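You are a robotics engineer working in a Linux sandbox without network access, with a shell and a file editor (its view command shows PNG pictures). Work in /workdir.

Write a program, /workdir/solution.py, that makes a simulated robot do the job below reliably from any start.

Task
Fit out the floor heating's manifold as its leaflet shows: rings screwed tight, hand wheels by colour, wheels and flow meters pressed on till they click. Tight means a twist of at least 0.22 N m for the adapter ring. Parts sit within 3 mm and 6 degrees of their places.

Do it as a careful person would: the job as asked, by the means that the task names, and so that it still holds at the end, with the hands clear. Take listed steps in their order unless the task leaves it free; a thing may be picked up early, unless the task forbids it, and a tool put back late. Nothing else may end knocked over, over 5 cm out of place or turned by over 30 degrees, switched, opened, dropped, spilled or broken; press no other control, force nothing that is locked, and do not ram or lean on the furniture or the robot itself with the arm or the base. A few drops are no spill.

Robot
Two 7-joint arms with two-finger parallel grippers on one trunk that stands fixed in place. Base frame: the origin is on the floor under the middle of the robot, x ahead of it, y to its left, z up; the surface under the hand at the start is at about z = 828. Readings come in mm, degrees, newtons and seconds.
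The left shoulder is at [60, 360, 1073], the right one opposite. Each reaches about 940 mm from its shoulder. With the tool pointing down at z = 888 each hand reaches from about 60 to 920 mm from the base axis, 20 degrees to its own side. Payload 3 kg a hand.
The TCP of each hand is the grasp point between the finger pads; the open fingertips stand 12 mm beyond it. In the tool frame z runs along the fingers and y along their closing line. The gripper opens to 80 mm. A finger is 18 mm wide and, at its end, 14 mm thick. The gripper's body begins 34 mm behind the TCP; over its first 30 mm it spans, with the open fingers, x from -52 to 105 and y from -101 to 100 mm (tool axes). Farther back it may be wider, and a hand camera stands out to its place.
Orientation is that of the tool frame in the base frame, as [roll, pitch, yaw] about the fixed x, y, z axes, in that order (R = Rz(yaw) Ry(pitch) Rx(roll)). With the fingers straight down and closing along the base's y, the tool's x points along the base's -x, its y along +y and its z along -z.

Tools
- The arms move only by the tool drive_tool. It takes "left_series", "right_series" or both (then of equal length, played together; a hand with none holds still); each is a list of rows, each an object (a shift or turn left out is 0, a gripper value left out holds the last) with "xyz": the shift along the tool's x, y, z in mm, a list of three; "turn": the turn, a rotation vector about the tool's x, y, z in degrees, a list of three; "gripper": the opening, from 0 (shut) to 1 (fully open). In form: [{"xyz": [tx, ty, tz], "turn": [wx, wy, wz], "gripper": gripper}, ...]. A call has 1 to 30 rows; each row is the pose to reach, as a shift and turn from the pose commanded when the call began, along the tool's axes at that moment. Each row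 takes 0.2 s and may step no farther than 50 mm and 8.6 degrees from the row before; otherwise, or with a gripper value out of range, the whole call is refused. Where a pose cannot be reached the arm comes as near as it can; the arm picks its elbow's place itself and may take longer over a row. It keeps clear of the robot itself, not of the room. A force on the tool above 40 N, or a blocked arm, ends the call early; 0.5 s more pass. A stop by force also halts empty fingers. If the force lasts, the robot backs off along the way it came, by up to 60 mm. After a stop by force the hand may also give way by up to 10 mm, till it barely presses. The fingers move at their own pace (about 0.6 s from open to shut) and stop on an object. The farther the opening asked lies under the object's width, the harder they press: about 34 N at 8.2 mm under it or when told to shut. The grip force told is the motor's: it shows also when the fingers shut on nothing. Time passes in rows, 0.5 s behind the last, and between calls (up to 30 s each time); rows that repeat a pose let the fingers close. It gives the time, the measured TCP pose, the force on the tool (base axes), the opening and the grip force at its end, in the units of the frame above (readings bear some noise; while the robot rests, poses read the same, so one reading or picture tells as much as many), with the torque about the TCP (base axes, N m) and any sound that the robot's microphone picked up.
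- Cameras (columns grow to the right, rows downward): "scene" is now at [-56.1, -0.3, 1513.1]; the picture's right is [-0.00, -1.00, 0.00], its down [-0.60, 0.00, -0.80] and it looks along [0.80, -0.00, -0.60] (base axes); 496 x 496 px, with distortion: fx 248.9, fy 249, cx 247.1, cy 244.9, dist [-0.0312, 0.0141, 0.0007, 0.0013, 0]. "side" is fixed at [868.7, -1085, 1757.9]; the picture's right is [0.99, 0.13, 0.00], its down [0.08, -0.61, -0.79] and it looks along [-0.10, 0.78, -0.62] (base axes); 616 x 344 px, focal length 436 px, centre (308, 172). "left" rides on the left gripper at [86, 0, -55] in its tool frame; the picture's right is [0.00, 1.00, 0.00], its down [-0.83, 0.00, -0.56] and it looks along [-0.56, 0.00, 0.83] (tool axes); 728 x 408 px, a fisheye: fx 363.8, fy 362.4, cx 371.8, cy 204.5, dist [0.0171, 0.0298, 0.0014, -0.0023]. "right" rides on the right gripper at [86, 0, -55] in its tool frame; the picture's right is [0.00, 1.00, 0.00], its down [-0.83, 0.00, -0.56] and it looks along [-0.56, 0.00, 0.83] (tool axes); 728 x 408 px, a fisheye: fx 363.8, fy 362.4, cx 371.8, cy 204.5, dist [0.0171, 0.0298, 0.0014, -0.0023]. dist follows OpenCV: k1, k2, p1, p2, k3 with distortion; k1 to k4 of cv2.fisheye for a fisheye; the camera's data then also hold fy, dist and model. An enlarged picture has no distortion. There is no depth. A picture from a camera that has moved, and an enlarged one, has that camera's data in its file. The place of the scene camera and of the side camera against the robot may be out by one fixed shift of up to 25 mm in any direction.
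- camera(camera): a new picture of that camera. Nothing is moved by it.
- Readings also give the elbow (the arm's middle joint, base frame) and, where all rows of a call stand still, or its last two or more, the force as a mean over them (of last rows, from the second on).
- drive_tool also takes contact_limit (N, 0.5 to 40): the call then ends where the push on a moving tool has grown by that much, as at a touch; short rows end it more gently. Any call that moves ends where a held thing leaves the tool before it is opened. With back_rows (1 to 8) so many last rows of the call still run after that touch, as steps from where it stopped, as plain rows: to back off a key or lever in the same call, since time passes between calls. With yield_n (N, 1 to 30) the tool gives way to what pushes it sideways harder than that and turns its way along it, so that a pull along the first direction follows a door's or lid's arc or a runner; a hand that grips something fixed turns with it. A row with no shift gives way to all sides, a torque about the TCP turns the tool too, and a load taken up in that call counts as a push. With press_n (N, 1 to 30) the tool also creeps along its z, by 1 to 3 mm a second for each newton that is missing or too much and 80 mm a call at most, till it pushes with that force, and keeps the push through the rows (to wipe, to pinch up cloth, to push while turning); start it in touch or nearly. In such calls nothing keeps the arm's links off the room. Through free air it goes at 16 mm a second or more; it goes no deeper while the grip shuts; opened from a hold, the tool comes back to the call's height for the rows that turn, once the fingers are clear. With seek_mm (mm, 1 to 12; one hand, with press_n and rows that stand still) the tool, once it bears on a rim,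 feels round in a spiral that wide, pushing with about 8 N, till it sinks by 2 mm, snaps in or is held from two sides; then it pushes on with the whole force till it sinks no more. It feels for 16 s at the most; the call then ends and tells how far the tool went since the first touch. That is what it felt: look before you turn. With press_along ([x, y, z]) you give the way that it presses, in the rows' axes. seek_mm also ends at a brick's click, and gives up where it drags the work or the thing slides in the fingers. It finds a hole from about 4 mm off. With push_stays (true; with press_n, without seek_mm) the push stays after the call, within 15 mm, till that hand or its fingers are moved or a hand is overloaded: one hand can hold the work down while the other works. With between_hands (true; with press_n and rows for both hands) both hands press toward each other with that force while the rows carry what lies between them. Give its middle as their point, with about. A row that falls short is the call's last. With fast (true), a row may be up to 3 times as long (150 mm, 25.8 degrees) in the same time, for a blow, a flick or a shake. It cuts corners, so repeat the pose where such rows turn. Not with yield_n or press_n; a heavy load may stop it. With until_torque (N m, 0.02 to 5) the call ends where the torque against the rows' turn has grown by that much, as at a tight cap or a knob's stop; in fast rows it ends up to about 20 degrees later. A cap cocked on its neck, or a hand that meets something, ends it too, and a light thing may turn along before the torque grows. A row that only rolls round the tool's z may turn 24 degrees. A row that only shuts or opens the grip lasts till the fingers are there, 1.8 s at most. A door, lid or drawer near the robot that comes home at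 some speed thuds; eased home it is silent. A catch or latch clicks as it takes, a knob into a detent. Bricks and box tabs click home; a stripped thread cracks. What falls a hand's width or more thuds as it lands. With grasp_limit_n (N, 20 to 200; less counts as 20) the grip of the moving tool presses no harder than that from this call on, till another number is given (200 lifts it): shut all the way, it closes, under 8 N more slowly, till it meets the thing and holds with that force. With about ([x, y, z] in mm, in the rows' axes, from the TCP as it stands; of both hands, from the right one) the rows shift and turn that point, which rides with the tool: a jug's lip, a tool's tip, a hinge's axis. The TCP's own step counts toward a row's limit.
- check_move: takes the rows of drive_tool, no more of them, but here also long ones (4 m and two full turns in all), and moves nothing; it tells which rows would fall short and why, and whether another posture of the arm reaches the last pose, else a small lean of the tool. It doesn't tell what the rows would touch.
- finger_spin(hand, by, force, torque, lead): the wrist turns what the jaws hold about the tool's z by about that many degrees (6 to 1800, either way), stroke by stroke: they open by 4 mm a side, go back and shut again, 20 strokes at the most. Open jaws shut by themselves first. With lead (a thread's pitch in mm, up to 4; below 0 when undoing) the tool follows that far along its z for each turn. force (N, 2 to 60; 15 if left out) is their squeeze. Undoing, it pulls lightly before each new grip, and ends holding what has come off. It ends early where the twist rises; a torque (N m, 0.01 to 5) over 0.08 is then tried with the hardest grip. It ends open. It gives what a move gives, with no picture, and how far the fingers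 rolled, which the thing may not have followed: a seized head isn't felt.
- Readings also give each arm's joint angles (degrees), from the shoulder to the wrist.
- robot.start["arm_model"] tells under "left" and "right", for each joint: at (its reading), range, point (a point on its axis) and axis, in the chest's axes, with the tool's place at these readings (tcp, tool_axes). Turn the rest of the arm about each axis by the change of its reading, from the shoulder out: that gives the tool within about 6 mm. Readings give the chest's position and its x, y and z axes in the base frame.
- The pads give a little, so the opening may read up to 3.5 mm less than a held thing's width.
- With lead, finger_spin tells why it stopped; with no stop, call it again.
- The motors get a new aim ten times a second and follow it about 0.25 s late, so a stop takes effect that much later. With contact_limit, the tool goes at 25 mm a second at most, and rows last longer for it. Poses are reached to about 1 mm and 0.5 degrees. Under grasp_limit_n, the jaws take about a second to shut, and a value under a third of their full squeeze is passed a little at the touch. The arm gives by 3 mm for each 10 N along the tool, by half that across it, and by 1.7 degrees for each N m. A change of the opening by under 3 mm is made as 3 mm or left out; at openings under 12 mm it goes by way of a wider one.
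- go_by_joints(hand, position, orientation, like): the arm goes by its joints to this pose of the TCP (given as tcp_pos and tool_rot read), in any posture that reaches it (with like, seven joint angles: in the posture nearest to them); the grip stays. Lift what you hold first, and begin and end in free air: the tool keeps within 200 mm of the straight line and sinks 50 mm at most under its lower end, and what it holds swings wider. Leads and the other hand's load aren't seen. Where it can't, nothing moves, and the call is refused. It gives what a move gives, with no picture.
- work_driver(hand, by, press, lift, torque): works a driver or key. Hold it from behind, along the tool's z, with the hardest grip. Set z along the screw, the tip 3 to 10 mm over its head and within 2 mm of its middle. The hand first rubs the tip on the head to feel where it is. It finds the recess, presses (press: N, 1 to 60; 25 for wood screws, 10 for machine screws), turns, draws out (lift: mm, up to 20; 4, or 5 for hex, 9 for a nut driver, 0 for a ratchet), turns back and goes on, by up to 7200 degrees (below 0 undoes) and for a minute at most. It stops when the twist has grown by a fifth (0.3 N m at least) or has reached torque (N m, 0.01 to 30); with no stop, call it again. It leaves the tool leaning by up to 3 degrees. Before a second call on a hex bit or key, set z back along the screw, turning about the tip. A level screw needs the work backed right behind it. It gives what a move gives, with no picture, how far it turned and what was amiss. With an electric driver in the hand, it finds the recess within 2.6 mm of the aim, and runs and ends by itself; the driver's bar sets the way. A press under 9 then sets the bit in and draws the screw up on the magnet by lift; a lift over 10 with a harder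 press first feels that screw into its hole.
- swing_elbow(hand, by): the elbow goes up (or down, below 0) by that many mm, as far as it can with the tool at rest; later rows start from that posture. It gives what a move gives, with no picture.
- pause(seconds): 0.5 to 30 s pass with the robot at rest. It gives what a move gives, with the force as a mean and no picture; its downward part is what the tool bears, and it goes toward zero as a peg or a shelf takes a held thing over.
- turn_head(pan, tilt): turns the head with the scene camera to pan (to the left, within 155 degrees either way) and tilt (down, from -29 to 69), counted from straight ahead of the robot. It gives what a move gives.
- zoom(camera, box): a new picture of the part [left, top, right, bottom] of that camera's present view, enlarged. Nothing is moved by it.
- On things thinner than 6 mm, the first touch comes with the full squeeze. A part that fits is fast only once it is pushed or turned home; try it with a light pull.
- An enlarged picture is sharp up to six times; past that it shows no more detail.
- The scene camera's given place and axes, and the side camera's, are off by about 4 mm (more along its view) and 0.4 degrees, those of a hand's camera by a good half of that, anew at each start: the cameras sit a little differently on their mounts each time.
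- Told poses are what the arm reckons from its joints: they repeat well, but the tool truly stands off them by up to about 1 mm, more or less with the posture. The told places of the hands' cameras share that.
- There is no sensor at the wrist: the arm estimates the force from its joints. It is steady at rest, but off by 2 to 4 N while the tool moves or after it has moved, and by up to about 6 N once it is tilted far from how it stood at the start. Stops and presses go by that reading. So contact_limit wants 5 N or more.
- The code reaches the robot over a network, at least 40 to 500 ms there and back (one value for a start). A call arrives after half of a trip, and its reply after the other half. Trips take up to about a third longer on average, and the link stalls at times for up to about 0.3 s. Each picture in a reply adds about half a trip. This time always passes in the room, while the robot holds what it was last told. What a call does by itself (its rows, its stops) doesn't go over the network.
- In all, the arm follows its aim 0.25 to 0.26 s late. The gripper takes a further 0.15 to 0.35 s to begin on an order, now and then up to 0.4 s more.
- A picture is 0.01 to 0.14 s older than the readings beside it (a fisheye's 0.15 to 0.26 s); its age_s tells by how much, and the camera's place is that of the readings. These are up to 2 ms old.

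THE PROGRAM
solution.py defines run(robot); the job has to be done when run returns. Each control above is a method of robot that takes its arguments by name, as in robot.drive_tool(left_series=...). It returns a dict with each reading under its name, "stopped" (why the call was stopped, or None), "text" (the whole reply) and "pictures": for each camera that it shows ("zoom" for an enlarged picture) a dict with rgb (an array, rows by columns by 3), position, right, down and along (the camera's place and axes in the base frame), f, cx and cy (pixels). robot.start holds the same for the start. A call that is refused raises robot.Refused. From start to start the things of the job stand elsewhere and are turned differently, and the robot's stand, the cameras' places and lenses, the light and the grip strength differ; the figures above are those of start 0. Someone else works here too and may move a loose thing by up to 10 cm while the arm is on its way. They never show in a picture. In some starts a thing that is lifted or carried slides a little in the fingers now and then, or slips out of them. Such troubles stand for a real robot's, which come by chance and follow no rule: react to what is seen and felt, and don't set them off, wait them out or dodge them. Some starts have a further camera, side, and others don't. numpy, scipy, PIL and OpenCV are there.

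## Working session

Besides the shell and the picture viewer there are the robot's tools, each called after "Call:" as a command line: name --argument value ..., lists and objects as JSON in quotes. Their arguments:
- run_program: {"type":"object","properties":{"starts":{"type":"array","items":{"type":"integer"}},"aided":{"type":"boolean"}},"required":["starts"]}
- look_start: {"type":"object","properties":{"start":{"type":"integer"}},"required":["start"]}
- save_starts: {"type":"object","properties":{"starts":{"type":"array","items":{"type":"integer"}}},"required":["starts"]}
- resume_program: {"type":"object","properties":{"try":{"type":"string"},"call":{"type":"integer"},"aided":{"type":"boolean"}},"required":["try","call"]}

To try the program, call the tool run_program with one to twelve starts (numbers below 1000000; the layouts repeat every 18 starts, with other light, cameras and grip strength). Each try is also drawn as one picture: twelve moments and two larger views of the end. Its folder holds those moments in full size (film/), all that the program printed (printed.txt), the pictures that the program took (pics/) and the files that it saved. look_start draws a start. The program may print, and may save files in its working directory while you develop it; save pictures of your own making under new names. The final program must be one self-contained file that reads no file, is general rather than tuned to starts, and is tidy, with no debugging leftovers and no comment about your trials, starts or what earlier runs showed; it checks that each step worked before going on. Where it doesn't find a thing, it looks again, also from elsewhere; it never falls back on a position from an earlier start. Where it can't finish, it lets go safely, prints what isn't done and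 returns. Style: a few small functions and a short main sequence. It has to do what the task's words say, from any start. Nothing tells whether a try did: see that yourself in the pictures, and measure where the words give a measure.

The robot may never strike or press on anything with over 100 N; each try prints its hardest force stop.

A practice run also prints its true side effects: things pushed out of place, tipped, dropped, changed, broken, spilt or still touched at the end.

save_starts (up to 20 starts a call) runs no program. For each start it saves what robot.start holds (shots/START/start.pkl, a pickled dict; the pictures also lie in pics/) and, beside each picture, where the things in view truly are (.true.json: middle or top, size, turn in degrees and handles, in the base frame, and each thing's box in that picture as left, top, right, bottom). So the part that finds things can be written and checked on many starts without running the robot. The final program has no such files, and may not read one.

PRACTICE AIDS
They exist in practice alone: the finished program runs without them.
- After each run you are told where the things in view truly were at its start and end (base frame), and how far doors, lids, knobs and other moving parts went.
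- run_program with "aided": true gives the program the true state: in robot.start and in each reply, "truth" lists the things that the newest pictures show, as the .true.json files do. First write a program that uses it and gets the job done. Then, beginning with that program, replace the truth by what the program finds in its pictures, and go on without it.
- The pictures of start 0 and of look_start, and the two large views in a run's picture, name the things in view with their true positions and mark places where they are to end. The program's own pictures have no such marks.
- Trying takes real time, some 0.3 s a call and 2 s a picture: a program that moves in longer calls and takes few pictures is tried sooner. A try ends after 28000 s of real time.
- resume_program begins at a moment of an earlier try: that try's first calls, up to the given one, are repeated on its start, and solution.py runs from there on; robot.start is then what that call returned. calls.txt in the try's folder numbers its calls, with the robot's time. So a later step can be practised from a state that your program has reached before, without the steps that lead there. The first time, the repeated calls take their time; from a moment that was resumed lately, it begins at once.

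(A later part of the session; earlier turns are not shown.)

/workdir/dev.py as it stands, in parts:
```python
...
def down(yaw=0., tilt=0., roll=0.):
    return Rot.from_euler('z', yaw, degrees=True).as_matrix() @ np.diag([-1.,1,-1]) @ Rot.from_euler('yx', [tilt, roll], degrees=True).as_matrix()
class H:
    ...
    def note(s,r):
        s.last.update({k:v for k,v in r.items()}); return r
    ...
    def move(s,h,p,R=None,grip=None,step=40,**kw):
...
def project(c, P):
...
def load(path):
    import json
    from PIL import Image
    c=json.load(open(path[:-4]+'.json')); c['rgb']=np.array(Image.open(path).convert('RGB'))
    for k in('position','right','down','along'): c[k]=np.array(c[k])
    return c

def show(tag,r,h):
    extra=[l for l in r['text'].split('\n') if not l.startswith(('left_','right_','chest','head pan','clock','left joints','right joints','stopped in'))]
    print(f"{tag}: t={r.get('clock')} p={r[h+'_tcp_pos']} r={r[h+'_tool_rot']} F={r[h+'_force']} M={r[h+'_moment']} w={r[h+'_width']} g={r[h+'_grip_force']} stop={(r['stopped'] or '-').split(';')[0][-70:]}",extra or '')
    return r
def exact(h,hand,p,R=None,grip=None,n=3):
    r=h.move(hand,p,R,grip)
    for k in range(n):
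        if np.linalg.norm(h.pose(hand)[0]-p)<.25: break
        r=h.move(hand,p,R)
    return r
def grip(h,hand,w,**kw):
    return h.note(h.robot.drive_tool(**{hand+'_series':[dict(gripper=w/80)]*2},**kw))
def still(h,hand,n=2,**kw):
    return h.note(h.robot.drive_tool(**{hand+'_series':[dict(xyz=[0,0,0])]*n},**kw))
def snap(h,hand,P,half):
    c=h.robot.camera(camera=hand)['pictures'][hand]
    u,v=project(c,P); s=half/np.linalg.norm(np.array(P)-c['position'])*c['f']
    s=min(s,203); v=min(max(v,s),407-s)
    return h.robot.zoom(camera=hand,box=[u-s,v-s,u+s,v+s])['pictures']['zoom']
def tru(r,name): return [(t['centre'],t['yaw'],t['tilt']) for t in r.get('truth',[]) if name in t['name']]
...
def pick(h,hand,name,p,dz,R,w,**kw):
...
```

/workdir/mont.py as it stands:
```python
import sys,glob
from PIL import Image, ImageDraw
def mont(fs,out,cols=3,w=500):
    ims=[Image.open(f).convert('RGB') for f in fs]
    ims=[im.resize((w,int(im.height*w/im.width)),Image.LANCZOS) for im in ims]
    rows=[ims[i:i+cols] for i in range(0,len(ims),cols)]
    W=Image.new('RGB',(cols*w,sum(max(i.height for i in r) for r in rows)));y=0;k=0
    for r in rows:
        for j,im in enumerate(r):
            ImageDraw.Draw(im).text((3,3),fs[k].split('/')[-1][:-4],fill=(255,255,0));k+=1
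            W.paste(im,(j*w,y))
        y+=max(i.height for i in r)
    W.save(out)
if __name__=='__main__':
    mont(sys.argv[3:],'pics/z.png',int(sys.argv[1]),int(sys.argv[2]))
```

Call:
resume_program --try "runs/005_start4" --call 25 --aided true

```text
start 4: the program ran to its end; ended at 155 s after 42 calls; force stops 0; side effects: none; picture: runs/007_start4/film.png
truly, at the start (base frame, mm): heating manifold middle [698.0, 78.0, 868.0], turned -90.0 degrees; valve insert middle [738.0, 453.0, 852.0], turned 51.0 degrees; valve insert middle [673.0, 406.0, 852.0], turned -31.0 degrees; valve insert middle [751.0, 317.0, 852.0], turned 59.0 degrees; valve insert middle [712.0, 294.0, 852.0], turned -90.0 degrees; adapter ring middle [661.0, 480.0, 840.0], turned -62.0 degrees; red hand wheel middle [615.0, -146.0, 852.0], turned -90.0 degrees; flow meter middle [747.0, -302.0, 844.0], turned -11.0 degrees; adapter ring middle [618.0, 421.0, 840.0], turned -90.0 degrees; yellow hand wheel middle [718.0, -220.0, 852.0], turned -90.0 degrees; flow meter middle [716.0, -349.0, 844.0], turned 65.0 degrees; adapter ring middle [619.0, 357.0, 840.0], turned -90.0 degrees; green hand wheel middle [614.0, -219.0, 852.0], turned -90.0 degrees; flow meter middle [586.0, -278.0, 844.0], turned 116.0 degrees; adapter ring middle [656.0, 295.0, 840.0], turned -179.0 degrees; blue hand wheel middle [719.0, -147.0, 852.0], turned -90.0 degrees
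truly, at the end (base frame, mm): heating manifold middle [698.0, 78.0, 868.0], turned -90.0 degrees; valve insert middle [738.0, 453.0, 852.0], turned 51.0 degrees; valve insert middle [739.0, 109.0, 908.0], turned -32.0 degrees; valve insert middle [751.0, 317.0, 852.0], turned 59.0 degrees; valve insert middle [712.0, 294.0, 852.0], turned -90.0 degrees; adapter ring middle [661.0, 480.0, 840.0], turned -62.0 degrees; red hand wheel middle [615.0, -146.0, 852.0], turned -90.0 degrees; flow meter middle [747.0, -302.0, 844.0], turned -11.0 degrees; adapter ring middle [740.0, 110.0, 908.0], turned -109.0 degrees; yellow hand wheel middle [718.0, -220.0, 852.0], turned -90.0 degrees; flow meter middle [716.0, -349.0, 844.0], turned 65.0 degrees; adapter ring middle [619.0, 357.0, 840.0], turned -90.0 degrees; green hand wheel middle [614.0, -219.0, 852.0], turned -90.0 degrees; flow meter middle [586.0, -278.0, 844.0], turned 116.0 degrees; adapter ring middle [656.0, 295.0, 840.0], turned -179.0 degrees; blue hand wheel middle [719.0, -147.0, 852.0], turned -90.0 degrees
grip: t=36.3 p=[677.7, 410.8, 847.2] r=[-179.8, 0.2, -180.0] F=[0.5, 0.3, 0.4] M=[-0.01, -0.06, 0.07] w=35.1 g=32.3 stop=- 
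over: t=42.5 p=[739.2, 109.7, 953.4] r=[-179.8, -0.4, -179.7] F=[0.1, 0.5, 1.8] M=[-0.06, 0.06, -0.09] w=35.1 g=32.5 stop=- 
down: t=46.0 p=[739.1, 109.2, 919.6] r=[179.8, 0.2, 179.8] F=[-0.2, -0.8, 3.2] M=[-0.13, -0.04, -0.04] w=35.1 g=31.9 stop= 14 (left hand): the force on the tool changed by as much as was asked 
[([661.0, 480.0, 840.0], -62.0, 0), ([740.0, 110.0, 912.0], -99.0, 0), ([619.0, 357.0, 840.0], -90.0, 0), ([656.0, 295.0, 840.0], -179.0, 0)]
spin: t=66.1 p=[740.4, 109.3, 918.9] r=[-179.9, -0.2, -0.4] F=[-0.8, 0.2, 0.7] M=[0.08, -0.33, 0.05] w=54.1 g=0.0 stop=- ['fingers rolled: 360.0', 'strokes: 3']
[([740.0, 110.0, 911.0], -98.0, 0)]
spin: t=95.6 p=[739.5, 109.3, 917.4] r=[179.9, -0.5, -0.4] F=[1.6, -1.7, 2.0] M=[0.05, 0.03, -0.09] w=54.1 g=0.0 stop=- ['fingers rolled: 360.0', 'strokes: 3']
[([740.0, 110.0, 909.0], -96.0, 0)]
spin: t=125.3 p=[739.5, 109.3, 916.1] r=[179.6, -0.6, -0.4] F=[0.9, -0.5, 1.6] M=[0.14, 0.09, 0.01] w=53.6 g=0.1 stop=- ['fingers rolled: 360.0', 'strokes: 3']
[([740.0, 110.0, 908.0], -91.0, 0)]
spin: t=138.6 p=[739.0, 109.4, 916.0] r=[-180.0, -0.6, -17.3] F=[0.1, -0.1, 2.3] M=[0.11, 0.08, 0.01] w=53.6 g=0.1 stop=the twist at the wrist rose to the torque asked for ['fingers rolled: 11.0', 'strokes: 2', 'stopped: the twist at the wrist rose to the torque asked for']
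[([740.0, 110.0, 908.0], -108.0, 0)]
spin: t=151.7 p=[739.2, 109.3, 916.0] r=[180.0, -0.5, -19.8] F=[0.3, -1.4, -0.1] M=[0.28, -0.04, 0.11] w=52.6 g=0.1 stop=the twist at the wrist rose to the torque asked for ['fingers rolled: 0.0', 'strokes: 2', 'stopped: the twist at the wrist rose to the torque asked for']
[([740.0, 110.0, 908.0], -109.0, 0)]
```

```bash
cd /workdir; tail -22 runs/007_start4/calls.txt | cut -c1-100 | tr '\n' ';'
cat > solution.py <<'E'
import sys; sys.path.insert(0,'/workdir')
from dev import *
def run(robot):
    h=H(robot); L='right'; R=down(0)
    still(h,L)
    h.move('left',[600,400,1050],R)
    S=np.array([739.5,109.,908])
    R=down(30,-25)
    h.move(L,[700,-220,990],R,grip=.8)
    p=pick(h,L,'yellow',[718,-220,852],12,R,60)
    snap(h,L,p,40)
    h.move(L,p+[0,0,150],R)
    print(tru(robot.camera(camera=L),'yellow'))
    show('over',exact(h,L,S+[0,0,62],R),L)
    snap(h,L,S+[0,0,30],45)
    print(tru(robot.camera(camera=L),'yellow'))
    show('down',h.move(L,S+[0,0,10],R,step=3,contact_limit=6),L)
    print(tru(robot.camera(camera=L),'yellow'))
    for k in range(12):
        v=R.T@np.array([0,0,-1.])
        r=show('push',h.note(robot.drive_tool(right_series=[dict(xyz=list(v))])),L)
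        if r['stopped'] or r[L+'_force'][2]>32: break
    print(tru(robot.camera(camera=L),'yellow'))
    snap(h,L,S+[0,0,30],45)
    show('open',grip(h,L,60),L)
    h.move(L,S+[0,0,90],R)
    print(tru(robot.camera(camera=L),'yellow'))
    snap(h,L,S+[0,0,20],45)
E
```

```text
46 42.5 s drive_tool;47 42.6 s camera;48 42.7 s zoom;49 46.0 s drive_tool;50 46.1 s camera;51 46.2 s zoom;52 46.4 s camera;53 66.1 s finger_spin;54 66.2 s camera;55 95.6 s finger_spin;56 95.7 s camera;57 125.3 s finger_spin;58 125.4 s camera;59 138.6 s finger_spin;60 138.6 s camera;61 151.7 s finger_spin;62 151.8 s camera;63 151.9 s camera;64 152.0 s zoom;65 154.5 s drive_tool;66 154.6 s camera;67 154.7 s zoom;
```

Call:
resume_program --try "runs/007_start4" --call 67 --aided true

```text
start 4: the program ran to its end; ended at 186 s after 44 calls; force stops 4, the hardest at 59 N; side effects: none; picture: runs/008_start4/film.png
truly, at the start (base frame, mm): heating manifold middle [698.0, 78.0, 868.0], turned -90.0 degrees; valve insert middle [738.0, 453.0, 852.0], turned 51.0 degrees; valve insert middle [673.0, 406.0, 852.0], turned -31.0 degrees; valve insert middle [751.0, 317.0, 852.0], turned 59.0 degrees; valve insert middle [712.0, 294.0, 852.0], turned -90.0 degrees; adapter ring middle [661.0, 480.0, 840.0], turned -62.0 degrees; red hand wheel middle [615.0, -146.0, 852.0], turned -90.0 degrees; flow meter middle [747.0, -302.0, 844.0], turned -11.0 degrees; adapter ring middle [618.0, 421.0, 840.0], turned -90.0 degrees; yellow hand wheel middle [718.0, -220.0, 852.0], turned -90.0 degrees; flow meter middle [716.0, -349.0, 844.0], turned 65.0 degrees; adapter ring middle [619.0, 357.0, 840.0], turned -90.0 degrees; green hand wheel middle [614.0, -219.0, 852.0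], turned -90.0 degrees; flow meter middle [586.0, -278.0, 844.0], turned 116.0 degrees; adapter ring middle [656.0, 295.0, 840.0], turned -179.0 degrees; blue hand wheel middle [719.0, -147.0, 852.0], turned -90.0 degrees
truly, at the end (base frame, mm): heating manifold middle [698.0, 78.0, 868.0], turned -90.0 degrees; valve insert middle [738.0, 453.0, 852.0], turned 51.0 degrees; valve insert middle [739.0, 109.0, 908.0], turned -32.0 degrees; valve insert middle [751.0, 317.0, 852.0], turned 59.0 degrees; valve insert middle [712.0, 294.0, 852.0], turned -90.0 degrees; adapter ring middle [661.0, 480.0, 840.0], turned -62.0 degrees; red hand wheel middle [615.0, -146.0, 852.0], turned -90.0 degrees; flow meter middle [747.0, -303.0, 844.0], turned -12.0 degrees; adapter ring middle [740.0, 110.0, 908.0], turned -109.0 degrees; yellow hand wheel middle [825.0, 65.0, 848.0], turned 70.0 degrees; flow meter middle [716.0, -349.0, 844.0], turned 65.0 degrees; adapter ring middle [619.0, 357.0, 840.0], turned -90.0 degrees; green hand wheel middle [614.0, -219.0, 852.0], turned -90.0 degrees; flow meter middle [586.0, -278.0, 844.0], turned 115.0 degrees; adapter ring middle [656.0, 295.0, 840.0], turned -179.0 degrees; blue hand wheel middle [719.0, -147.0, 852.0], turned -90.0 degrees
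85.0, 965.0], -90.0, 3)]
down: t=173.8 p=[752.5, 85.9, 972.3] r=[176.5, 26.0, -150.9] F=[1.8, -0.8, 0.9] M=[0.1, 0.22, -0.12] w=40.9 g=32.0 stop= 3 (right hand): the force on the tool changed by as much as was asked ['stops so far: 4, the hardest at 59 N']
[([753.0, 86.0, 961.0], -90.0, 3)]
push: t=174.7 p=[752.6, 85.9, 972.4] r=[176.6, 26.0, -150.9] F=[1.5, -0.7, 0.8] M=[0.08, 0.2, -0.11] w=40.9 g=31.8 stop=- ['stops so far: 4, the hardest at 59 N']
push: t=175.5 p=[752.8, 85.6, 971.6] r=[176.5, 26.0, -151.0] F=[1.0, -0.6, 2.0] M=[0.18, 0.14, -0.16] w=40.9 g=31.8 stop=- ['stops so far: 4, the hardest at 59 N']
push: t=176.3 p=[752.9, 85.4, 971.2] r=[176.4, 26.1, -151.0] F=[1.2, -0.8, 3.0] M=[0.19, 0.14, -0.17] w=40.9 g=32.0 stop=- ['stops so far: 4, the hardest at 59 N']
push: t=177.1 p=[753.1, 85.0, 970.2] r=[176.7, 26.2, -151.0] F=[1.0, -0.8, 4.7] M=[0.1, 0.08, -0.04] w=40.9 g=31.6 stop=- ['stops so far: 4, the hardest at 59 N']
push: t=177.8 p=[752.7, 85.2, 970.2] r=[176.6, 26.2, -151.1] F=[1.8, -1.3, 5.4] M=[0.11, 0.09, -0.02] w=40.9 g=31.6 stop=- ['stops so far: 4, the hardest at 59 N']
push: t=178.6 p=[753.1, 85.7, 969.8] r=[176.5, 26.3, -151.1] F=[0.5, -2.9, 6.5] M=[0.22, 0.07, 0.13] w=40.9 g=32.2 stop=- ['stops so far: 4, the hardest at 59 N']
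push: t=179.4 p=[753.0, 85.7, 969.2] r=[176.5, 26.4, -151.1] F=[1.1, -2.3, 6.8] M=[0.19, 0.08, 0.01] w=40.9 g=32.2 stop=- ['stops so far: 4, the hardest at 59 N']
push: t=180.2 p=[753.0, 85.6, 968.9] r=[176.5, 26.4, -151.2] F=[1.3, -2.3, 7.1] M=[0.21, 0.11, -0.02] w=40.9 g=31.8 stop=- ['stops so far: 4, the hardest at 59 N']
push: t=181.0 p=[753.0, 85.5, 968.0] r=[176.4, 26.5, -151.2] F=[1.2, -2.7, 7.8] M=[0.25, 0.04, 0.05] w=40.9 g=31.5 stop=- ['stops so far: 4, the hardest at 59 N']
push: t=181.7 p=[753.1, 85.5, 967.7] r=[176.4, 26.6, -151.2] F=[1.1, -2.8, 8.0] M=[0.23, 0.04, 0.05] w=40.9 g=32.1 stop=- ['stops so far: 4, the hardest at 59 N']
push: t=182.5 p=[753.3, 85.3, 967.7] r=[176.4, 26.6, -151.2] F=[1.1, -2.8, 8.2] M=[0.24, 0.05, 0.05] w=40.9 g=32.3 stop=- ['stops so far: 4, the hardest at 59 N']
push: t=183.3 p=[753.4, 85.6, 966.7] r=[176.4, 26.7, -151.2] F=[0.6, -3.1, 8.7] M=[0.32, 0.02, 0.03] w=40.9 g=32.0 stop=- ['stops so far: 4, the hardest at 59 N']
[([754.0, 86.0, 955.0], -90.0, 3)]
open: t=185.0 p=[753.5, 85.6, 966.3] r=[176.2, 26.8, -151.4] F=[0.5, -2.8, 9.7] M=[0.25, 0.07, 0.04] w=59.9 g=0.0 stop=- ['heard: thud', 'stops so far: 4, the hardest at 59 N']
[([825.0, 65.0, 848.0], 70.0, 180)]
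```

```bash
cd /workdir; head -5 runs/008_start4/printed.txt | cut -c1-330; sed -n 68,90p runs/008_start4/calls.txt | cut -c1-120| tr '\n' ';'; python3 mont.py 3 500 runs/008_start4/pics/*zoom.png runs/008_start4/film/0[89]*
```

```text
grip: t=164.9 p=[718.4, -220.5, 864.0] r=[180.0, 25.1, -149.9] F=[-0.7, -0.1, 1.1] M=[0.08, -0.04, -0.15] w=40.9 g=32.2 stop=- 
[([718.0, -220.0, 991.0], -90.0, 0)]
over: t=172.3 p=[752.5, 84.9, 976.2] r=[176.4, 26.1, -150.9] F=[0.9, 0.6, 0.4] M=[-0.08, 0.01, 0.0] w=40.9 g=32.1 stop=at 41 N (the readings are from after the stop) (hand on the other arm) ['stops so far: 4, the hardest at 59 N']
[([753.0, 85.0, 965.0], -90.0, 3)]
down: t=173.8 p=[752.5, 85.9, 972.3] r=[176.5, 26.0, -150.9] F=[1.8, -0.8, 0.9] M=[0.1, 0.22, -0.12] w=40.9 g=32.0 stop= 3 (right hand): the force on the tool changed by as much as was asked ['stops so far: 4, the hardest at 59 N']
68 155.7 s drive_tool;69 156.6 s drive_tool;70 158.7 s drive_tool;71 159.9 s drive_tool;72 159.9 s camera;73 161.1 s drive_tool;74 161.9 s drive_tool;75 162.7 s drive_tool;76 163.4 s drive_tool;77 163.5 s camera;78 164.9 s drive_tool;79 165.0 s camera;80 165.1 s zoom;81 166.5 s drive_tool;82 166.6 s camera;83 168.9 s drive_tool;84 170.0 s drive_tool;85 171.1 s drive_tool;86 172.3 s drive_tool;87 172.4 s camera;88 172.5 s zoom;89 172.6 s camera;90 173.8 s drive_tool;
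```

View /workdir/pics/z.png

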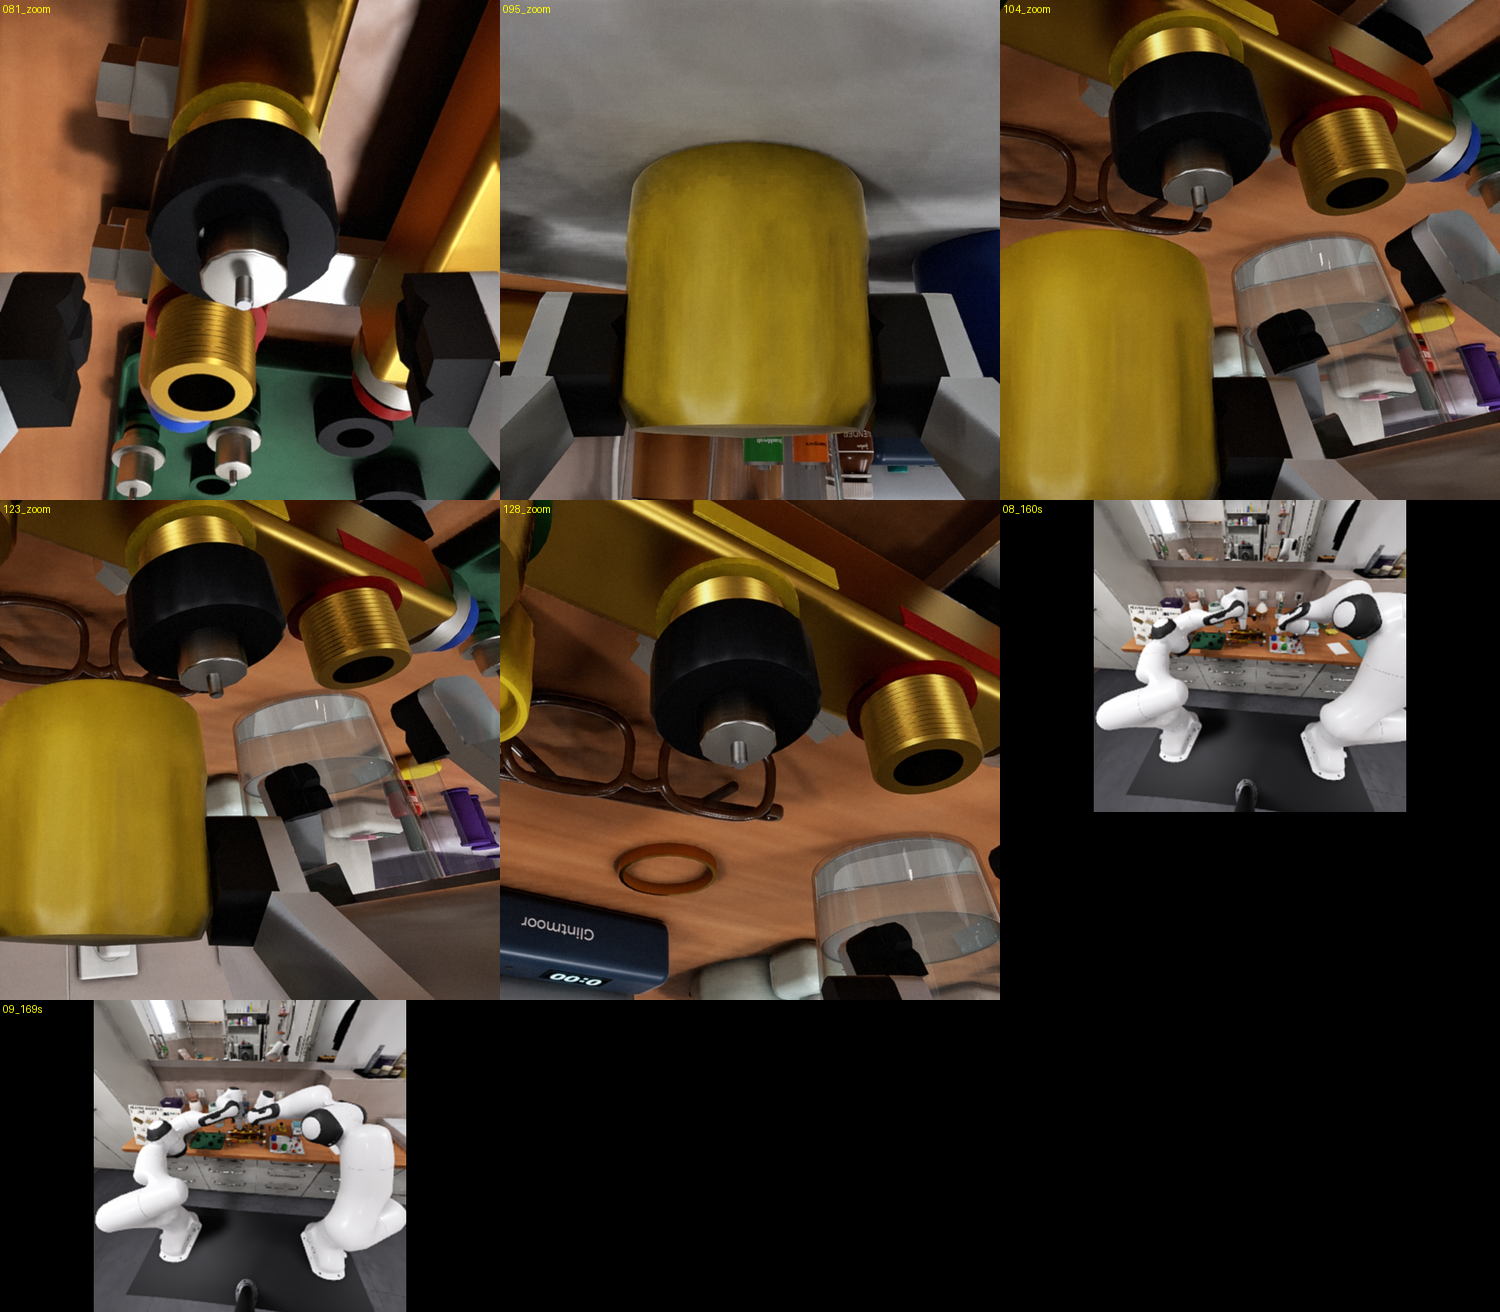

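```bash
cd /workdir
cat > kin.py <<'E'
import numpy as np
from scipy.spatial.transform import Rotation as Rot
def turn(axis, deg):
    a=np.radians(deg); x,y,z=axis
    K=np.array([[0,-z,y],[z,0,-x],[-y,x,0]])
    return np.eye(3)+np.sin(a)*K+(1-np.cos(a))*K@K
class Chain:
    def __init__(s,start,hand):
        m=start['arm_model'][hand]; o=np.array(start['chest position'])
        s.at=np.array(m['at']); s.lim=np.array(m['range']); s.pt=np.array(m['point'])+o
        s.ax=np.array(m['axis']); s.ax/=np.linalg.norm(s.ax,axis=1)[:,None]
        s.tcp=np.array(m['tcp'])+o; s.R=Rot.from_matrix(np.array(m['tool_axes']).T).as_matrix()
    def fk(s,q):
        R=np.eye(3); t=np.zeros(3); P=[];A=[]
        for p,a,d in zip(s.pt,s.ax,q-s.at):
            P.append(R@p+t); A.append(R@a)
            T=turn(a,d); t=t+R@(p-T@p); R=R@T
        return R@s.tcp+t,R@s.R,np.array(P),np.array(A)
    def ik(s,p,R,q,margin=5,n=60):
        q=np.array(q,float); lo,hi=s.lim[:,0]+margin,s.lim[:,1]-margin
        lo[3]=34
        for k in range(n):
            p0,R0,P,A=s.fk(q)
            e=np.r_[(p-p0)/300,Rot.from_matrix(R@R0.T).as_rotvec()]
            if np.linalg.norm(e)<1e-3: return q,P
            J=np.vstack([np.cross(A,p0-P).T/300,A.T])
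            e*=min(1,.4/np.linalg.norm(e))
            d=J.T@np.linalg.solve(J@J.T+1e-3*np.eye(6),e)
            J[:,((q<=lo)&(d<0))|((q>=hi)&(d>0))]=0
            d=J.T@np.linalg.solve(J@J.T+1e-3*np.eye(6),e)
            q=np.clip(q+np.degrees(d),lo,hi)
        return None,None
E
python3 - <<'E'
import pickle,sys
sys.path.insert(0,'/workdir')
from kin import *; from dev import down
np.set_printoptions(precision=0,suppress=True,linewidth=150)
st=pickle.load(open('/workdir/shots/0/start.pkl','rb'))
c=Chain(st,'left'); print(c.fk(np.array([26.0, 41.2, 6.2, 61.1, -4.2, 78.0, 31.6]))[:2])
c=Chain(st,'right')
for P in ([580,-110,905],[660,-100,905],[660,90,905],[770,170,905],[700,170,905],[770,-160,905]):
  for hd in (0,15,30,45):
    q=np.array([20,30,0,90,0,40,-170.]); 
    for lean in range(0,91,10):
        R=down(hd,-lean)@np.diag([-1,-1,1.])
        q2,PP=c.ik(np.array(P,float)-[100*(90-lean)/90,0,0],R,q)
        if q2 is not None: q=q2
    print(P,hd,q2,None if q2 is None else PP[[3,5]].round().tolist())
E
```

```text
(array([ 711.,  -12., 1049.]), array([[-1., -0., -0.],
       [-0.,  1.,  0.],
       [ 0.,  0., -1.]]))
[580, -110, 905] 0 [  53.   23.  -15.  140. -139.   72.   -7.] [[198.0, -215.0, 1331.0], [373.0, -120.0, 992.0]]
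[580, -110, 905] 15 [  86.   35.  -51.  141. -154.   65.   17.] [[138.0, -142.0, 1303.0], [373.0, -139.0, 989.0]]
[580, -110, 905] 30 None None
[580, -110, 905] 45 None None
[660, -100, 905] 0 None None
[660, -100, 905] 15 None None
[660, -100, 905] 30 None None
[660, -100, 905] 45 None None
[660, 90, 905] 0 [102.  93. -82.  99. -68.   8. -18.] [[77.0, -35.0, 1044.0], [453.0, 63.0, 989.0]]
[660, 90, 905] 15 None None
[660, 90, 905] 30 None None
[660, 90, 905] 45 None None
[770, 170, 905] 0 [ 74.  93. -78.  59. -41.  20. -51.] [[223.0, -79.0, 1037.0], [563.0, 102.0, 960.0]]
[770, 170, 905] 15 [ 73.  92. -81.  56. -84.   9.  -9.] [[232.0, -84.0, 1047.0], [574.0, 103.0, 992.0]]
[770, 170, 905] 30 None None
[770, 170, 905] 45 None None
[700, 170, 905] 0 [ 90.  89. -76.  78. -52.  18. -41.] [[143.0, -44.0, 1057.0], [493.0, 113.0, 972.0]]
[700, 170, 905] 15 None None
[700, 170, 905] 30 None None
[700, 170, 905] 45 None None
[770, -160, 905] 0 None None
[770, -160, 905] 15 [  79.   81.  -69.  107. -159.   45.   57.] [[194.0, -63.0, 1096.0], [551.0, -142.0, 952.0]]
[770, -160, 905] 30 None None
[770, -160, 905] 45 None None
```

```bash
cd /workdir; python3 - <<'E'
import pickle,sys,time
sys.path.insert(0,'/workdir')
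from kin import *; from dev import down
np.set_printoptions(precision=0,suppress=True,linewidth=170)
st=pickle.load(open('/workdir/shots/0/start.pkl','rb'))
c=Chain(st,'right')
rng=np.random.default_rng(0)
t=time.time()
for P in ([580,-110,905],[660,-160,905],[660,90,905],[770,170,905],[770,-160,905]):
  for hd in (-15,0,20):
    R=down(hd,-90)@np.diag([-1,-1,1.])
    S=[]
    for k in range(40):
        q,PP=c.ik(np.array(P,float),R,rng.uniform(c.lim[:,0],c.lim[:,1])*[.5,1,1,1,1,1,1],margin=12)
        if q is not None and PP[3][1]<-250 and PP[3][0]>0: S.append((min((q-c.lim[:,0]).min(),(c.lim[:,1]-q).min()),q,PP[[3,5]].round().tolist()))
    S.sort(key=lambda s:-s[0])
    print(P,hd,len(S))
    for s in S[:2]: print('     ',round(s[0]),s[1],s[2])
print(time.time()-t)
E
```

```text
[580, -110, 905] -15 5
      34 [   8.   30.   33.  136. -130.   91.  -24.] [[269.0, -284.0, 1312.0], [371.0, -91.0, 985.0]]
      32 [   3.   32.   38.  136. -132.   93.  -25.] [[279.0, -298.0, 1307.0], [370.0, -93.0, 984.0]]
[580, -110, 905] 0 5
      15 [   3.   26.   32.  142. -149.   84.  -20.] [[260.0, -306.0, 1325.0], [373.0, -140.0, 988.0]]
      13 [  -4.   28.   38.  142. -151.   85.  -22.] [[271.0, -324.0, 1320.0], [373.0, -143.0, 986.0]]
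[580, -110, 905] 20 0
[660, -160, 905] -15 11
      26 [   9.   31.   21.  128. -138.   80.  -23.] [[281.0, -294.0, 1305.0], [451.0, -139.0, 986.0]]
      23 [  -1.   33.   31.  129. -141.   84.  -26.] [[293.0, -320.0, 1298.0], [450.0, -144.0, 984.0]]
[660, -160, 905] 0 3
      12 [  33.   27.   -7.  131. -152.   69.   -7.] [[248.0, -251.0, 1317.0], [453.0, -171.0, 992.0]]
      12 [  32.   27.   -7.  131. -152.   69.   -7.] [[248.0, -253.0, 1318.0], [453.0, -171.0, 992.0]]
[660, -160, 905] 20 0
[660, 90, 905] -15 1
      12 [   5.   69.   57.   97. -152.  103.  -56.] [[365.0, -263.0, 1142.0], [441.0, 73.0, 954.0]]
[660, 90, 905] 0 5
      13 [   7.   55.   45.  104. -151.   84.  -45.] [[343.0, -265.0, 1205.0], [453.0, 28.0, 967.0]]
      13 [   6.   56.   46.  105. -151.   85.  -46.] [[346.0, -269.0, 1202.0], [453.0, 27.0, 967.0]]
[660, 90, 905] 20 0
[770, 170, 905] -15 0
[770, 170, 905] 0 0
[770, 170, 905] 20 0
[770, -160, 905] -15 3
      15 [  -6.   46.   32.  108. -149.   76.  -35.] [[338.0, -343.0, 1243.0], [557.0, -155.0, 977.0]]
      14 [  -8.   47.   35.  109. -150.   77.  -36.] [[341.0, -352.0, 1240.0], [556.0, -157.0, 976.0]]
[770, -160, 905] 0 0
[770, -160, 905] 20 0
5.336926221847534
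```

```bash
cd /workdir; cat > mot.py <<'E'
import numpy as np
from scipy.spatial.transform import Rotation as Rot
from kin import *
from dev import project, load
UP=np.array([0,0,1.])
class Trouble(Exception): pass
def tool(heading,lean=0.):
    return turn(UP,heading)@np.diag([-1.,1,-1])@turn([0,1,0],-lean)
def rotvec(R): return Rot.from_matrix(R).as_rotvec(degrees=True)
def rot(w):  return Rot.from_rotvec(w,degrees=True).as_matrix()
class Arm:
    def __init__(s,robot,side,state,model):
        s.robot,s.side,s.state=robot,side,state
        s.chain=Chain(model,side)
    def get(s,k): return np.array(s.state[s.side+'_'+k],float)
    p=property(lambda s:s.get('tcp_pos')); q=property(lambda s:s.get('joint angles'))
    R=property(lambda s:Rot.from_euler('xyz',s.get('tool_rot'),degrees=True).as_matrix())
    def drive(s,rows,**kw):
        r=s.robot.drive_tool(**{s.side+'_series':rows},**kw); s.state.update(r); return r
    def route(s,p,R,step=40):
        p0,R0=s.p,s.R
        z=R0.T@R[:,2]; axis=np.cross(UP,z); n=np.linalg.norm(axis)
        swing=axis/(n+1e-12)*np.degrees(np.arctan2(n,z[2]))
        twist=rotvec(rot(-swing)@R0.T@R)[2]
        for tw in (twist,twist-np.copysign(360,twist)):
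            n=int(max(1,np.ceil(np.linalg.norm(p-p0)/step),np.ceil((np.linalg.norm(swing)+abs(tw))/8)))
            way=[(p0+(p-p0)*k/n,R0@rot(swing*k/n)@turn(UP,tw*k/n)) for k in range(1,n+1)]
            if abs(tw)<20: return way
            q=s.q
            for w in way:
                q=s.chain.ik(*w,q)[0]
                if q is None: break
            else: return way
        raise Trouble('no way')
    def go(s,p,R=None,width=None,step=40,**kw):
        p=np.array(p,float); R=s.R if R is None else R
        way=s.route(p,R,step)
        for i in range(0,len(way),18):
            p0,R0=s.p,s.R
            rows=[dict(xyz=(R0.T@(a-p0)).tolist(),turn=rotvec(R0.T@b).tolist()) for a,b in way[i:i+18]]
            if width is not None: rows[0]['gripper']=width/80
            r=s.drive(rows,**kw)
            if r['stopped']: break
        if 'contact_limit' not in kw and (r['stopped'] or np.linalg.norm(s.p-p)>5): 
            raise Trouble(f"not there {s.p} {p} {r['text']}")
        return r
    def exact(s,p,R=None,width=None,n=3):
        R=s.R if R is None else R
        r=s.go(p,R,width)
        for k in range(n):
            if np.linalg.norm(s.p-p)<.35: break
            r=s.go(p,R)
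        return r
    def grip(s,w,**kw): return s.drive([dict(gripper=w/80)]*2,**kw)
    def still(s,n=2,**kw): return s.drive([dict(xyz=[0,0,0])]*n,**kw)
    def shift(s,d,**kw): return s.drive([dict(xyz=(s.R.T@np.array(d,float)).tolist())],**kw)
    def show(s,tag):
        r=s.state;h=s.side
        extra=[l for l in r['text'].split('\n') if not l.startswith(('left_','right_','chest','head pan','clock','left joints','right joints','stopped in','stops so'))]
        print(f"{tag}: p={r[h+'_tcp_pos']} r={r[h+'_tool_rot']} F={r[h+'_force']} M={r[h+'_moment']} w={r[h+'_width']} g={r[h+'_grip_force']}",(r['stopped'] or '').split(';')[0][-50:],extra or '')
    def snap(s,P,half):
        c=s.robot.camera(camera=s.side)['pictures'][s.side]
        u,v=project(c,P); k=half/np.linalg.norm(np.array(P)-c['position'])*c['f']
        k=min(k,203); v=min(max(v,k),407-k); u=min(max(u,k),727-k)
        return s.robot.zoom(camera=s.side,box=[u-k,v-k,u+k,v+k])['pictures']['zoom']
    def truth(s,name,p=None):
        T=s.robot.camera(camera=s.side)['truth']+s.robot.camera(camera='scene')['truth']
        c=[t for t in T if name in t['name']]
        t=min(c,key=lambda t:np.linalg.norm(np.array(t['centre'])-(s.p if p is None else p)))
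        return np.array(t['centre']),t['yaw'],t['tilt']
    def pick(s,name,p,off,R,w,**kw):
        p=np.array(p,float); off=np.array(off,float)
        for k in range(4):
            s.go(p+off+[0,0,60],R,w)
            q=s.truth(name,p)[0]
            if np.linalg.norm(q-p)>1.5: p=q; continue
            s.exact(p+off,R)
            q=s.truth(name,p)[0]
            if np.linalg.norm(q-p)>1.5: s.go(p+off+[0,0,60],R); p=q; continue
            s.grip(0,**kw); s.show('grip'); return p
def arms(robot,n):
    import pickle
    st=dict(robot.start); m=pickle.load(open(f'/workdir/shots/{n}/start.pkl','rb'))
    L,R=Arm(robot,'left',st,m),Arm(robot,'right',st,m); L.still(); return L,R
E
cat > solution.py <<'E'
import sys; sys.path.insert(0,'/workdir')
from mot import *
def run(robot):
    L,A=arms(robot,4)
    L.go([600,400,1050],tool(0)); print(L.q)
    S=np.array([739.5,109.,908])
    R=tool(30,25)
    A.go([700,-220,990],R,64)
    p=A.pick('yellow',[718,-220,852],[0,0,12],R,60)
    A.go(p+[0,0,150])
    A.go(S+[0,0,90],R)
    A.exact(S+[0,0,62],R); A.show('over')
    A.snap(S+[0,0,30],45)
    print(A.truth('yellow'))
    A.go(S+[0,0,10],R,step=3,contact_limit=6); A.show('down')
    print(A.truth('yellow'))
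    for k in range(14):
        r=A.shift([0,0,-1.]); A.show('push')
        if r['stopped'] or A.get('force')[2]>32: break
    print(A.truth('yellow'))
    A.snap(S+[0,0,30],45)
    A.grip(60); A.show('open')
    A.go(S+[0,0,90],R)
    print(A.truth('yellow'))
    A.snap(S+[0,0,20],45)
E
```

```text
(no output)
```

Call:
resume_program --try "runs/007_start4" --call 62 --aided true

```text
start 4: the program crashed; ended at 192 s after 47 calls; force stops 0; side effects: none; picture: runs/009_start4/film.png
truly, at the start (base frame, mm): heating manifold middle [698.0, 78.0, 868.0], turned -90.0 degrees; valve insert middle [738.0, 453.0, 852.0], turned 51.0 degrees; valve insert middle [673.0, 406.0, 852.0], turned -31.0 degrees; valve insert middle [751.0, 317.0, 852.0], turned 59.0 degrees; valve insert middle [712.0, 294.0, 852.0], turned -90.0 degrees; adapter ring middle [661.0, 480.0, 840.0], turned -62.0 degrees; red hand wheel middle [615.0, -146.0, 852.0], turned -90.0 degrees; flow meter middle [747.0, -302.0, 844.0], turned -11.0 degrees; adapter ring middle [618.0, 421.0, 840.0], turned -90.0 degrees; yellow hand wheel middle [718.0, -220.0, 852.0], turned -90.0 degrees; flow meter middle [716.0, -349.0, 844.0], turned 65.0 degrees; adapter ring middle [619.0, 357.0, 840.0], turned -90.0 degrees; green hand wheel middle [614.0, -219.0, 852.0], turned -90.0 degrees; flow meter middle [586.0, -278.0, 844.0], turned 116.0 degrees; adapter ring middle [656.0, 295.0, 840.0], turned -179.0 degrees; blue hand wheel middle [719.0, -147.0, 852.0], turned -90.0 degrees
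truly, at the end (base frame, mm): heating manifold middle [699.0, 82.0, 868.0], turned -89.0 degrees; valve insert middle [738.0, 453.0, 852.0], turned 51.0 degrees; valve insert middle [740.0, 114.0, 908.0], turned -31.0 degrees; valve insert middle [751.0, 317.0, 852.0], turned 59.0 degrees; valve insert middle [712.0, 294.0, 852.0], turned -90.0 degrees; adapter ring middle [661.0, 480.0, 840.0], turned -62.0 degrees; red hand wheel middle [615.0, -146.0, 852.0], turned -90.0 degrees; flow meter middle [747.0, -303.0, 844.0], turned -12.0 degrees; adapter ring middle [740.0, 114.0, 908.0], turned -109.0 degrees; yellow hand wheel middle [741.0, 105.0, 930.0], turned -91.0 degrees; flow meter middle [716.0, -349.0, 844.0], turned 65.0 degrees; adapter ring middle [619.0, 357.0, 840.0], turned -90.0 degrees; green hand wheel middle [614.0, -219.0, 852.0], turned -90.0 degrees; flow meter middle [586.0, -278.0, 844.0], turned 115.0 degrees; adapter ring middle [656.0, 295.0, 840.0], turned -179.0 degrees; blue hand wheel middle [719.0, -147.0, 852.0], turned -90.0 degrees
8, 947.8] r=[179.6, 25.1, -150.1] F=[0.3, 0.2, 9.9] M=[-0.05, 0.54, 0.27] w=40.9 g=31.9  
push: p=[739.5, 108.8, 947.8] r=[179.6, 25.1, -150.1] F=[0.0, -0.1, 11.2] M=[-0.05, 0.57, 0.27] w=40.9 g=32.0  
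push: p=[739.5, 108.8, 947.8] r=[179.5, 25.1, -150.1] F=[-0.2, -0.2, 12.3] M=[-0.06, 0.59, 0.28] w=40.9 g=31.5  
push: p=[739.6, 108.8, 947.8] r=[179.5, 25.2, -150.1] F=[-0.2, -0.3, 13.7] M=[-0.05, 0.62, 0.28] w=40.9 g=31.7  
push: p=[739.6, 108.8, 947.8] r=[179.5, 25.2, -150.1] F=[-0.5, -0.5, 15.1] M=[-0.04, 0.64, 0.29] w=40.9 g=32.3  
push: p=[739.6, 108.8, 947.8] r=[179.4, 25.2, -150.1] F=[-1.0, -0.9, 16.3] M=[-0.04, 0.6, 0.28] w=40.9 g=31.9  
push: p=[739.7, 108.9, 947.7] r=[179.4, 25.3, -150.2] F=[-1.7, -1.5, 18.1] M=[-0.04, 0.68, 0.31] w=40.9 g=31.9  
push: p=[739.7, 108.9, 947.7] r=[179.4, 25.3, -150.2] F=[-1.7, -1.7, 19.4] M=[-0.01, 0.67, 0.32] w=40.9 g=32.1  
push: p=[739.8, 109.0, 947.7] r=[179.4, 25.4, -150.2] F=[-2.0, -1.8, 20.5] M=[0.0, 0.65, 0.3] w=40.9 g=32.4  
push: p=[739.9, 109.0, 947.7] r=[179.3, 25.4, -150.2] F=[-2.0, -1.8, 20.5] M=[0.0, 0.68, 0.29] w=40.9 g=32.3  
(array([741., 109., 936.]), -90.0, 0)
open: p=[739.5, 108.6, 947.6] r=[179.3, 25.5, -150.2] F=[1.4, 1.3, 2.5] M=[-0.06, 0.52, 0.22] w=59.9 g=0.1  
Traceback (most recent call last):
  File "solution.py", line 23, in run
    A.go(S+[0,0,90],R)
    ~~~~^^^^^^^^^^^^^^
  File "/workdir/mot.py", line 45, in go
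    raise Trouble(f"not there {s.p} {p} {r['text']}")
mot.Trouble: not there [739.7 109.6 984.8] [739.5 109.  998. ] clock: 192.5
left_tcp_pos: [599.6, 399.4, 1050.6]
left_tool_rot: [179.9, 0.0, 179.9]
left_force: [0.4, -1.2, 1.2]
left_moment: [0.28, 0.09, 0.09]
left_width: 52.6
left_grip_force: 0.2
left_joint angles: [-13.5, 0.1, 9.4, 121.6, -0.2, 58.4, -4.2]
left_elbow: [143.2, 366.0, 1389.0]
right_tcp_pos: [739.7, 109.6, 984.8]
right_tool_rot: [-179.6, 24.4, -149.8]
right_force: [0.2, 0.5, 1.8]
right_moment: [-0.01, 0.17, -0.16]
right_width: 59.9
right_grip_force: 0.1
right_joint angles: [34.5, 44.9, 0.6, 72.1, -4.4, 38.7, 7.5]
right_elbow: [291.9, -200.0, 1237.9]
right joints allow a turn about the tool's z of: [130.0, -240.0]
chest position: [-0.1, 0.0, 1073.0]
chest axes: [[1.0, 0.0, 0.0001], [0.0, 1.0, 0.0], [-0.0001, 0.0, 1.0]]
head pan, tilt: [4.6, 47.3]
```

```bash
cd /workdir; head -14 runs/009_start4/printed.txt | cut -c1-230; tail -8 runs/009_start4/calls.txt | cut -c1-200; python3 mont.py 3 500 runs/009_start4/pics/*zoom.png
```

```text
[-1.350e+01  1.000e-01  9.400e+00  1.216e+02 -1.000e-01  5.830e+01
 -4.000e+00]
grip: p=[718.0, -220.9, 863.9] r=[179.9, 25.2, -150.0] F=[0.9, -0.3, 3.3] M=[0.0, 0.29, -0.12] w=40.9 g=31.9  
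over: p=[738.9, 108.7, 969.4] r=[-179.8, 25.1, -150.0] F=[0.7, 0.7, 0.9] M=[0.01, 0.28, 0.09] w=40.9 g=31.8  
(array([740., 109., 958.]), -90.0, 1)
down: p=[739.4, 108.9, 947.9] r=[179.9, 24.9, -150.0] F=[1.2, 1.2, 2.2] M=[-0.13, 0.4, 0.25] w=40.9 g=32.3  force on the tool changed by as much as was asked 
(array([740., 109., 936.]), -90.0, 0)
push: p=[739.5, 108.9, 947.9] r=[179.8, 25.0, -150.1] F=[1.2, 1.1, 4.1] M=[-0.1, 0.41, 0.25] w=40.9 g=32.2  
push: p=[739.4, 108.9, 947.9] r=[179.8, 25.0, -150.1] F=[1.0, 0.8, 6.0] M=[-0.09, 0.45, 0.25] w=40.9 g=32.0  
push: p=[739.5, 108.8, 947.8] r=[179.7, 25.1, -150.1] F=[0.7, 0.5, 7.2] M=[-0.06, 0.45, 0.26] w=40.9 g=31.8  
push: p=[739.5, 108.8, 947.8] r=[179.6, 25.1, -150.1] F=[0.4, 0.3, 8.5] M=[-0.04, 0.48, 0.28] w=40.9 g=32.2  
push: p=[739.5, 108.8, 947.8] r=[179.6, 25.1, -150.1] F=[0.3, 0.2, 9.9] M=[-0.05, 0.54, 0.27] w=40.9 g=31.9  
push: p=[739.5, 108.8, 947.8] r=[179.6, 25.1, -150.1] F=[0.0, -0.1, 11.2] M=[-0.05, 0.57, 0.27] w=40.9 g=32.0  
push: p=[739.5, 108.8, 947.8] r=[179.5, 25.1, -150.1] F=[-0.2, -0.2, 12.3] M=[-0.06, 0.59, 0.28] w=40.9 g=31.5  
102 187.9 s drive_tool
103 188.7 s drive_tool
104 188.7 s camera
105 188.9 s camera
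106 189.0 s camera
107 189.1 s zoom
108 191.3 s drive_tool
109 192.5 s drive_tool
```

View /workdir/pics/z.png

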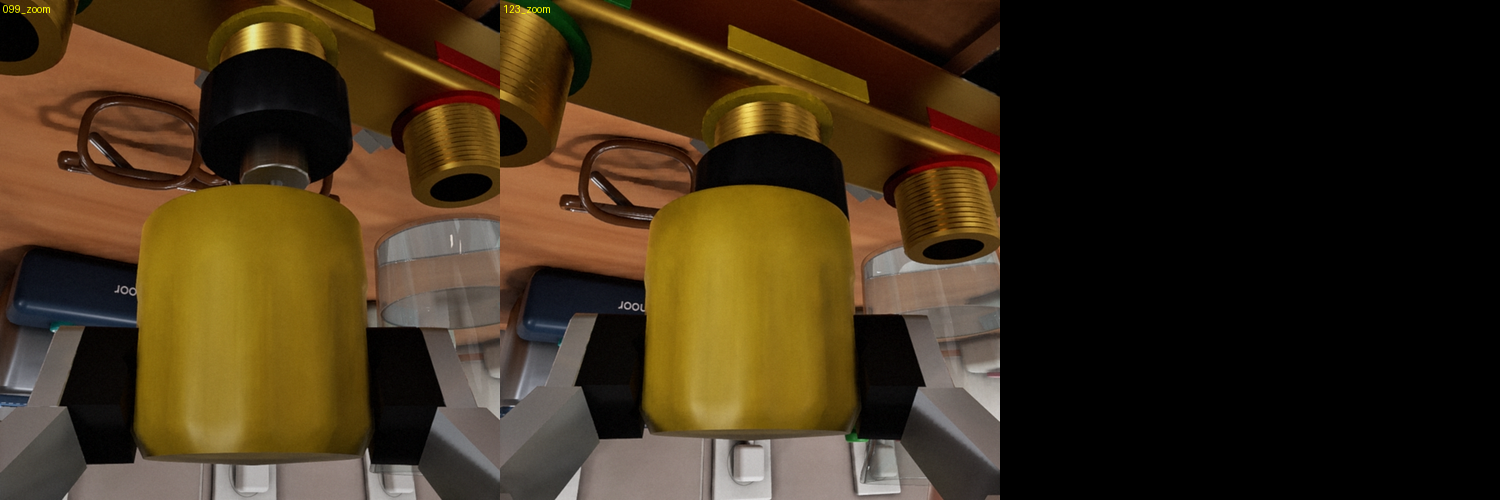

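```bash
cd /workdir; cat > solution.py <<'E'
import sys; sys.path.insert(0,'/workdir')
from mot import *
def run(robot):
    L,A=arms(robot,4)
    L.go(L.p+[0,0,80])
    L.go([600,400,1050],tool(0))
    S=np.array([739.5,109.3,908])
    R=tool(30,25)
    A.go([700,-220,990],R,64)
    p=A.pick('yellow',[718,-220,852],[0,0,12],R,60)
    A.go(p+[0,0,150])
    A.go(S+[0,0,90],R)
    A.exact(S+[0,0,62],R); A.show('over')
    print(A.truth('yellow'),A.truth('manif'))
    A.go(S+[0,0,10],R,step=3,contact_limit=6); A.show('down')
    print(A.truth('yellow'))
    for k in range(14):
        r=A.shift([0,0,-1.5]); A.show('push')
        if r['stopped'] or A.get('force')[2]>28 or 'click' in r['text']: break
    print(A.truth('yellow'))
    A.snap(S+[0,0,30],45)
    A.grip(60); A.show('open')
    A.shift([0,0,40]); A.show('up')
    print(A.truth('yellow'))
    A.snap(S+[0,0,20],45)
E
```

```text
(no output)
```

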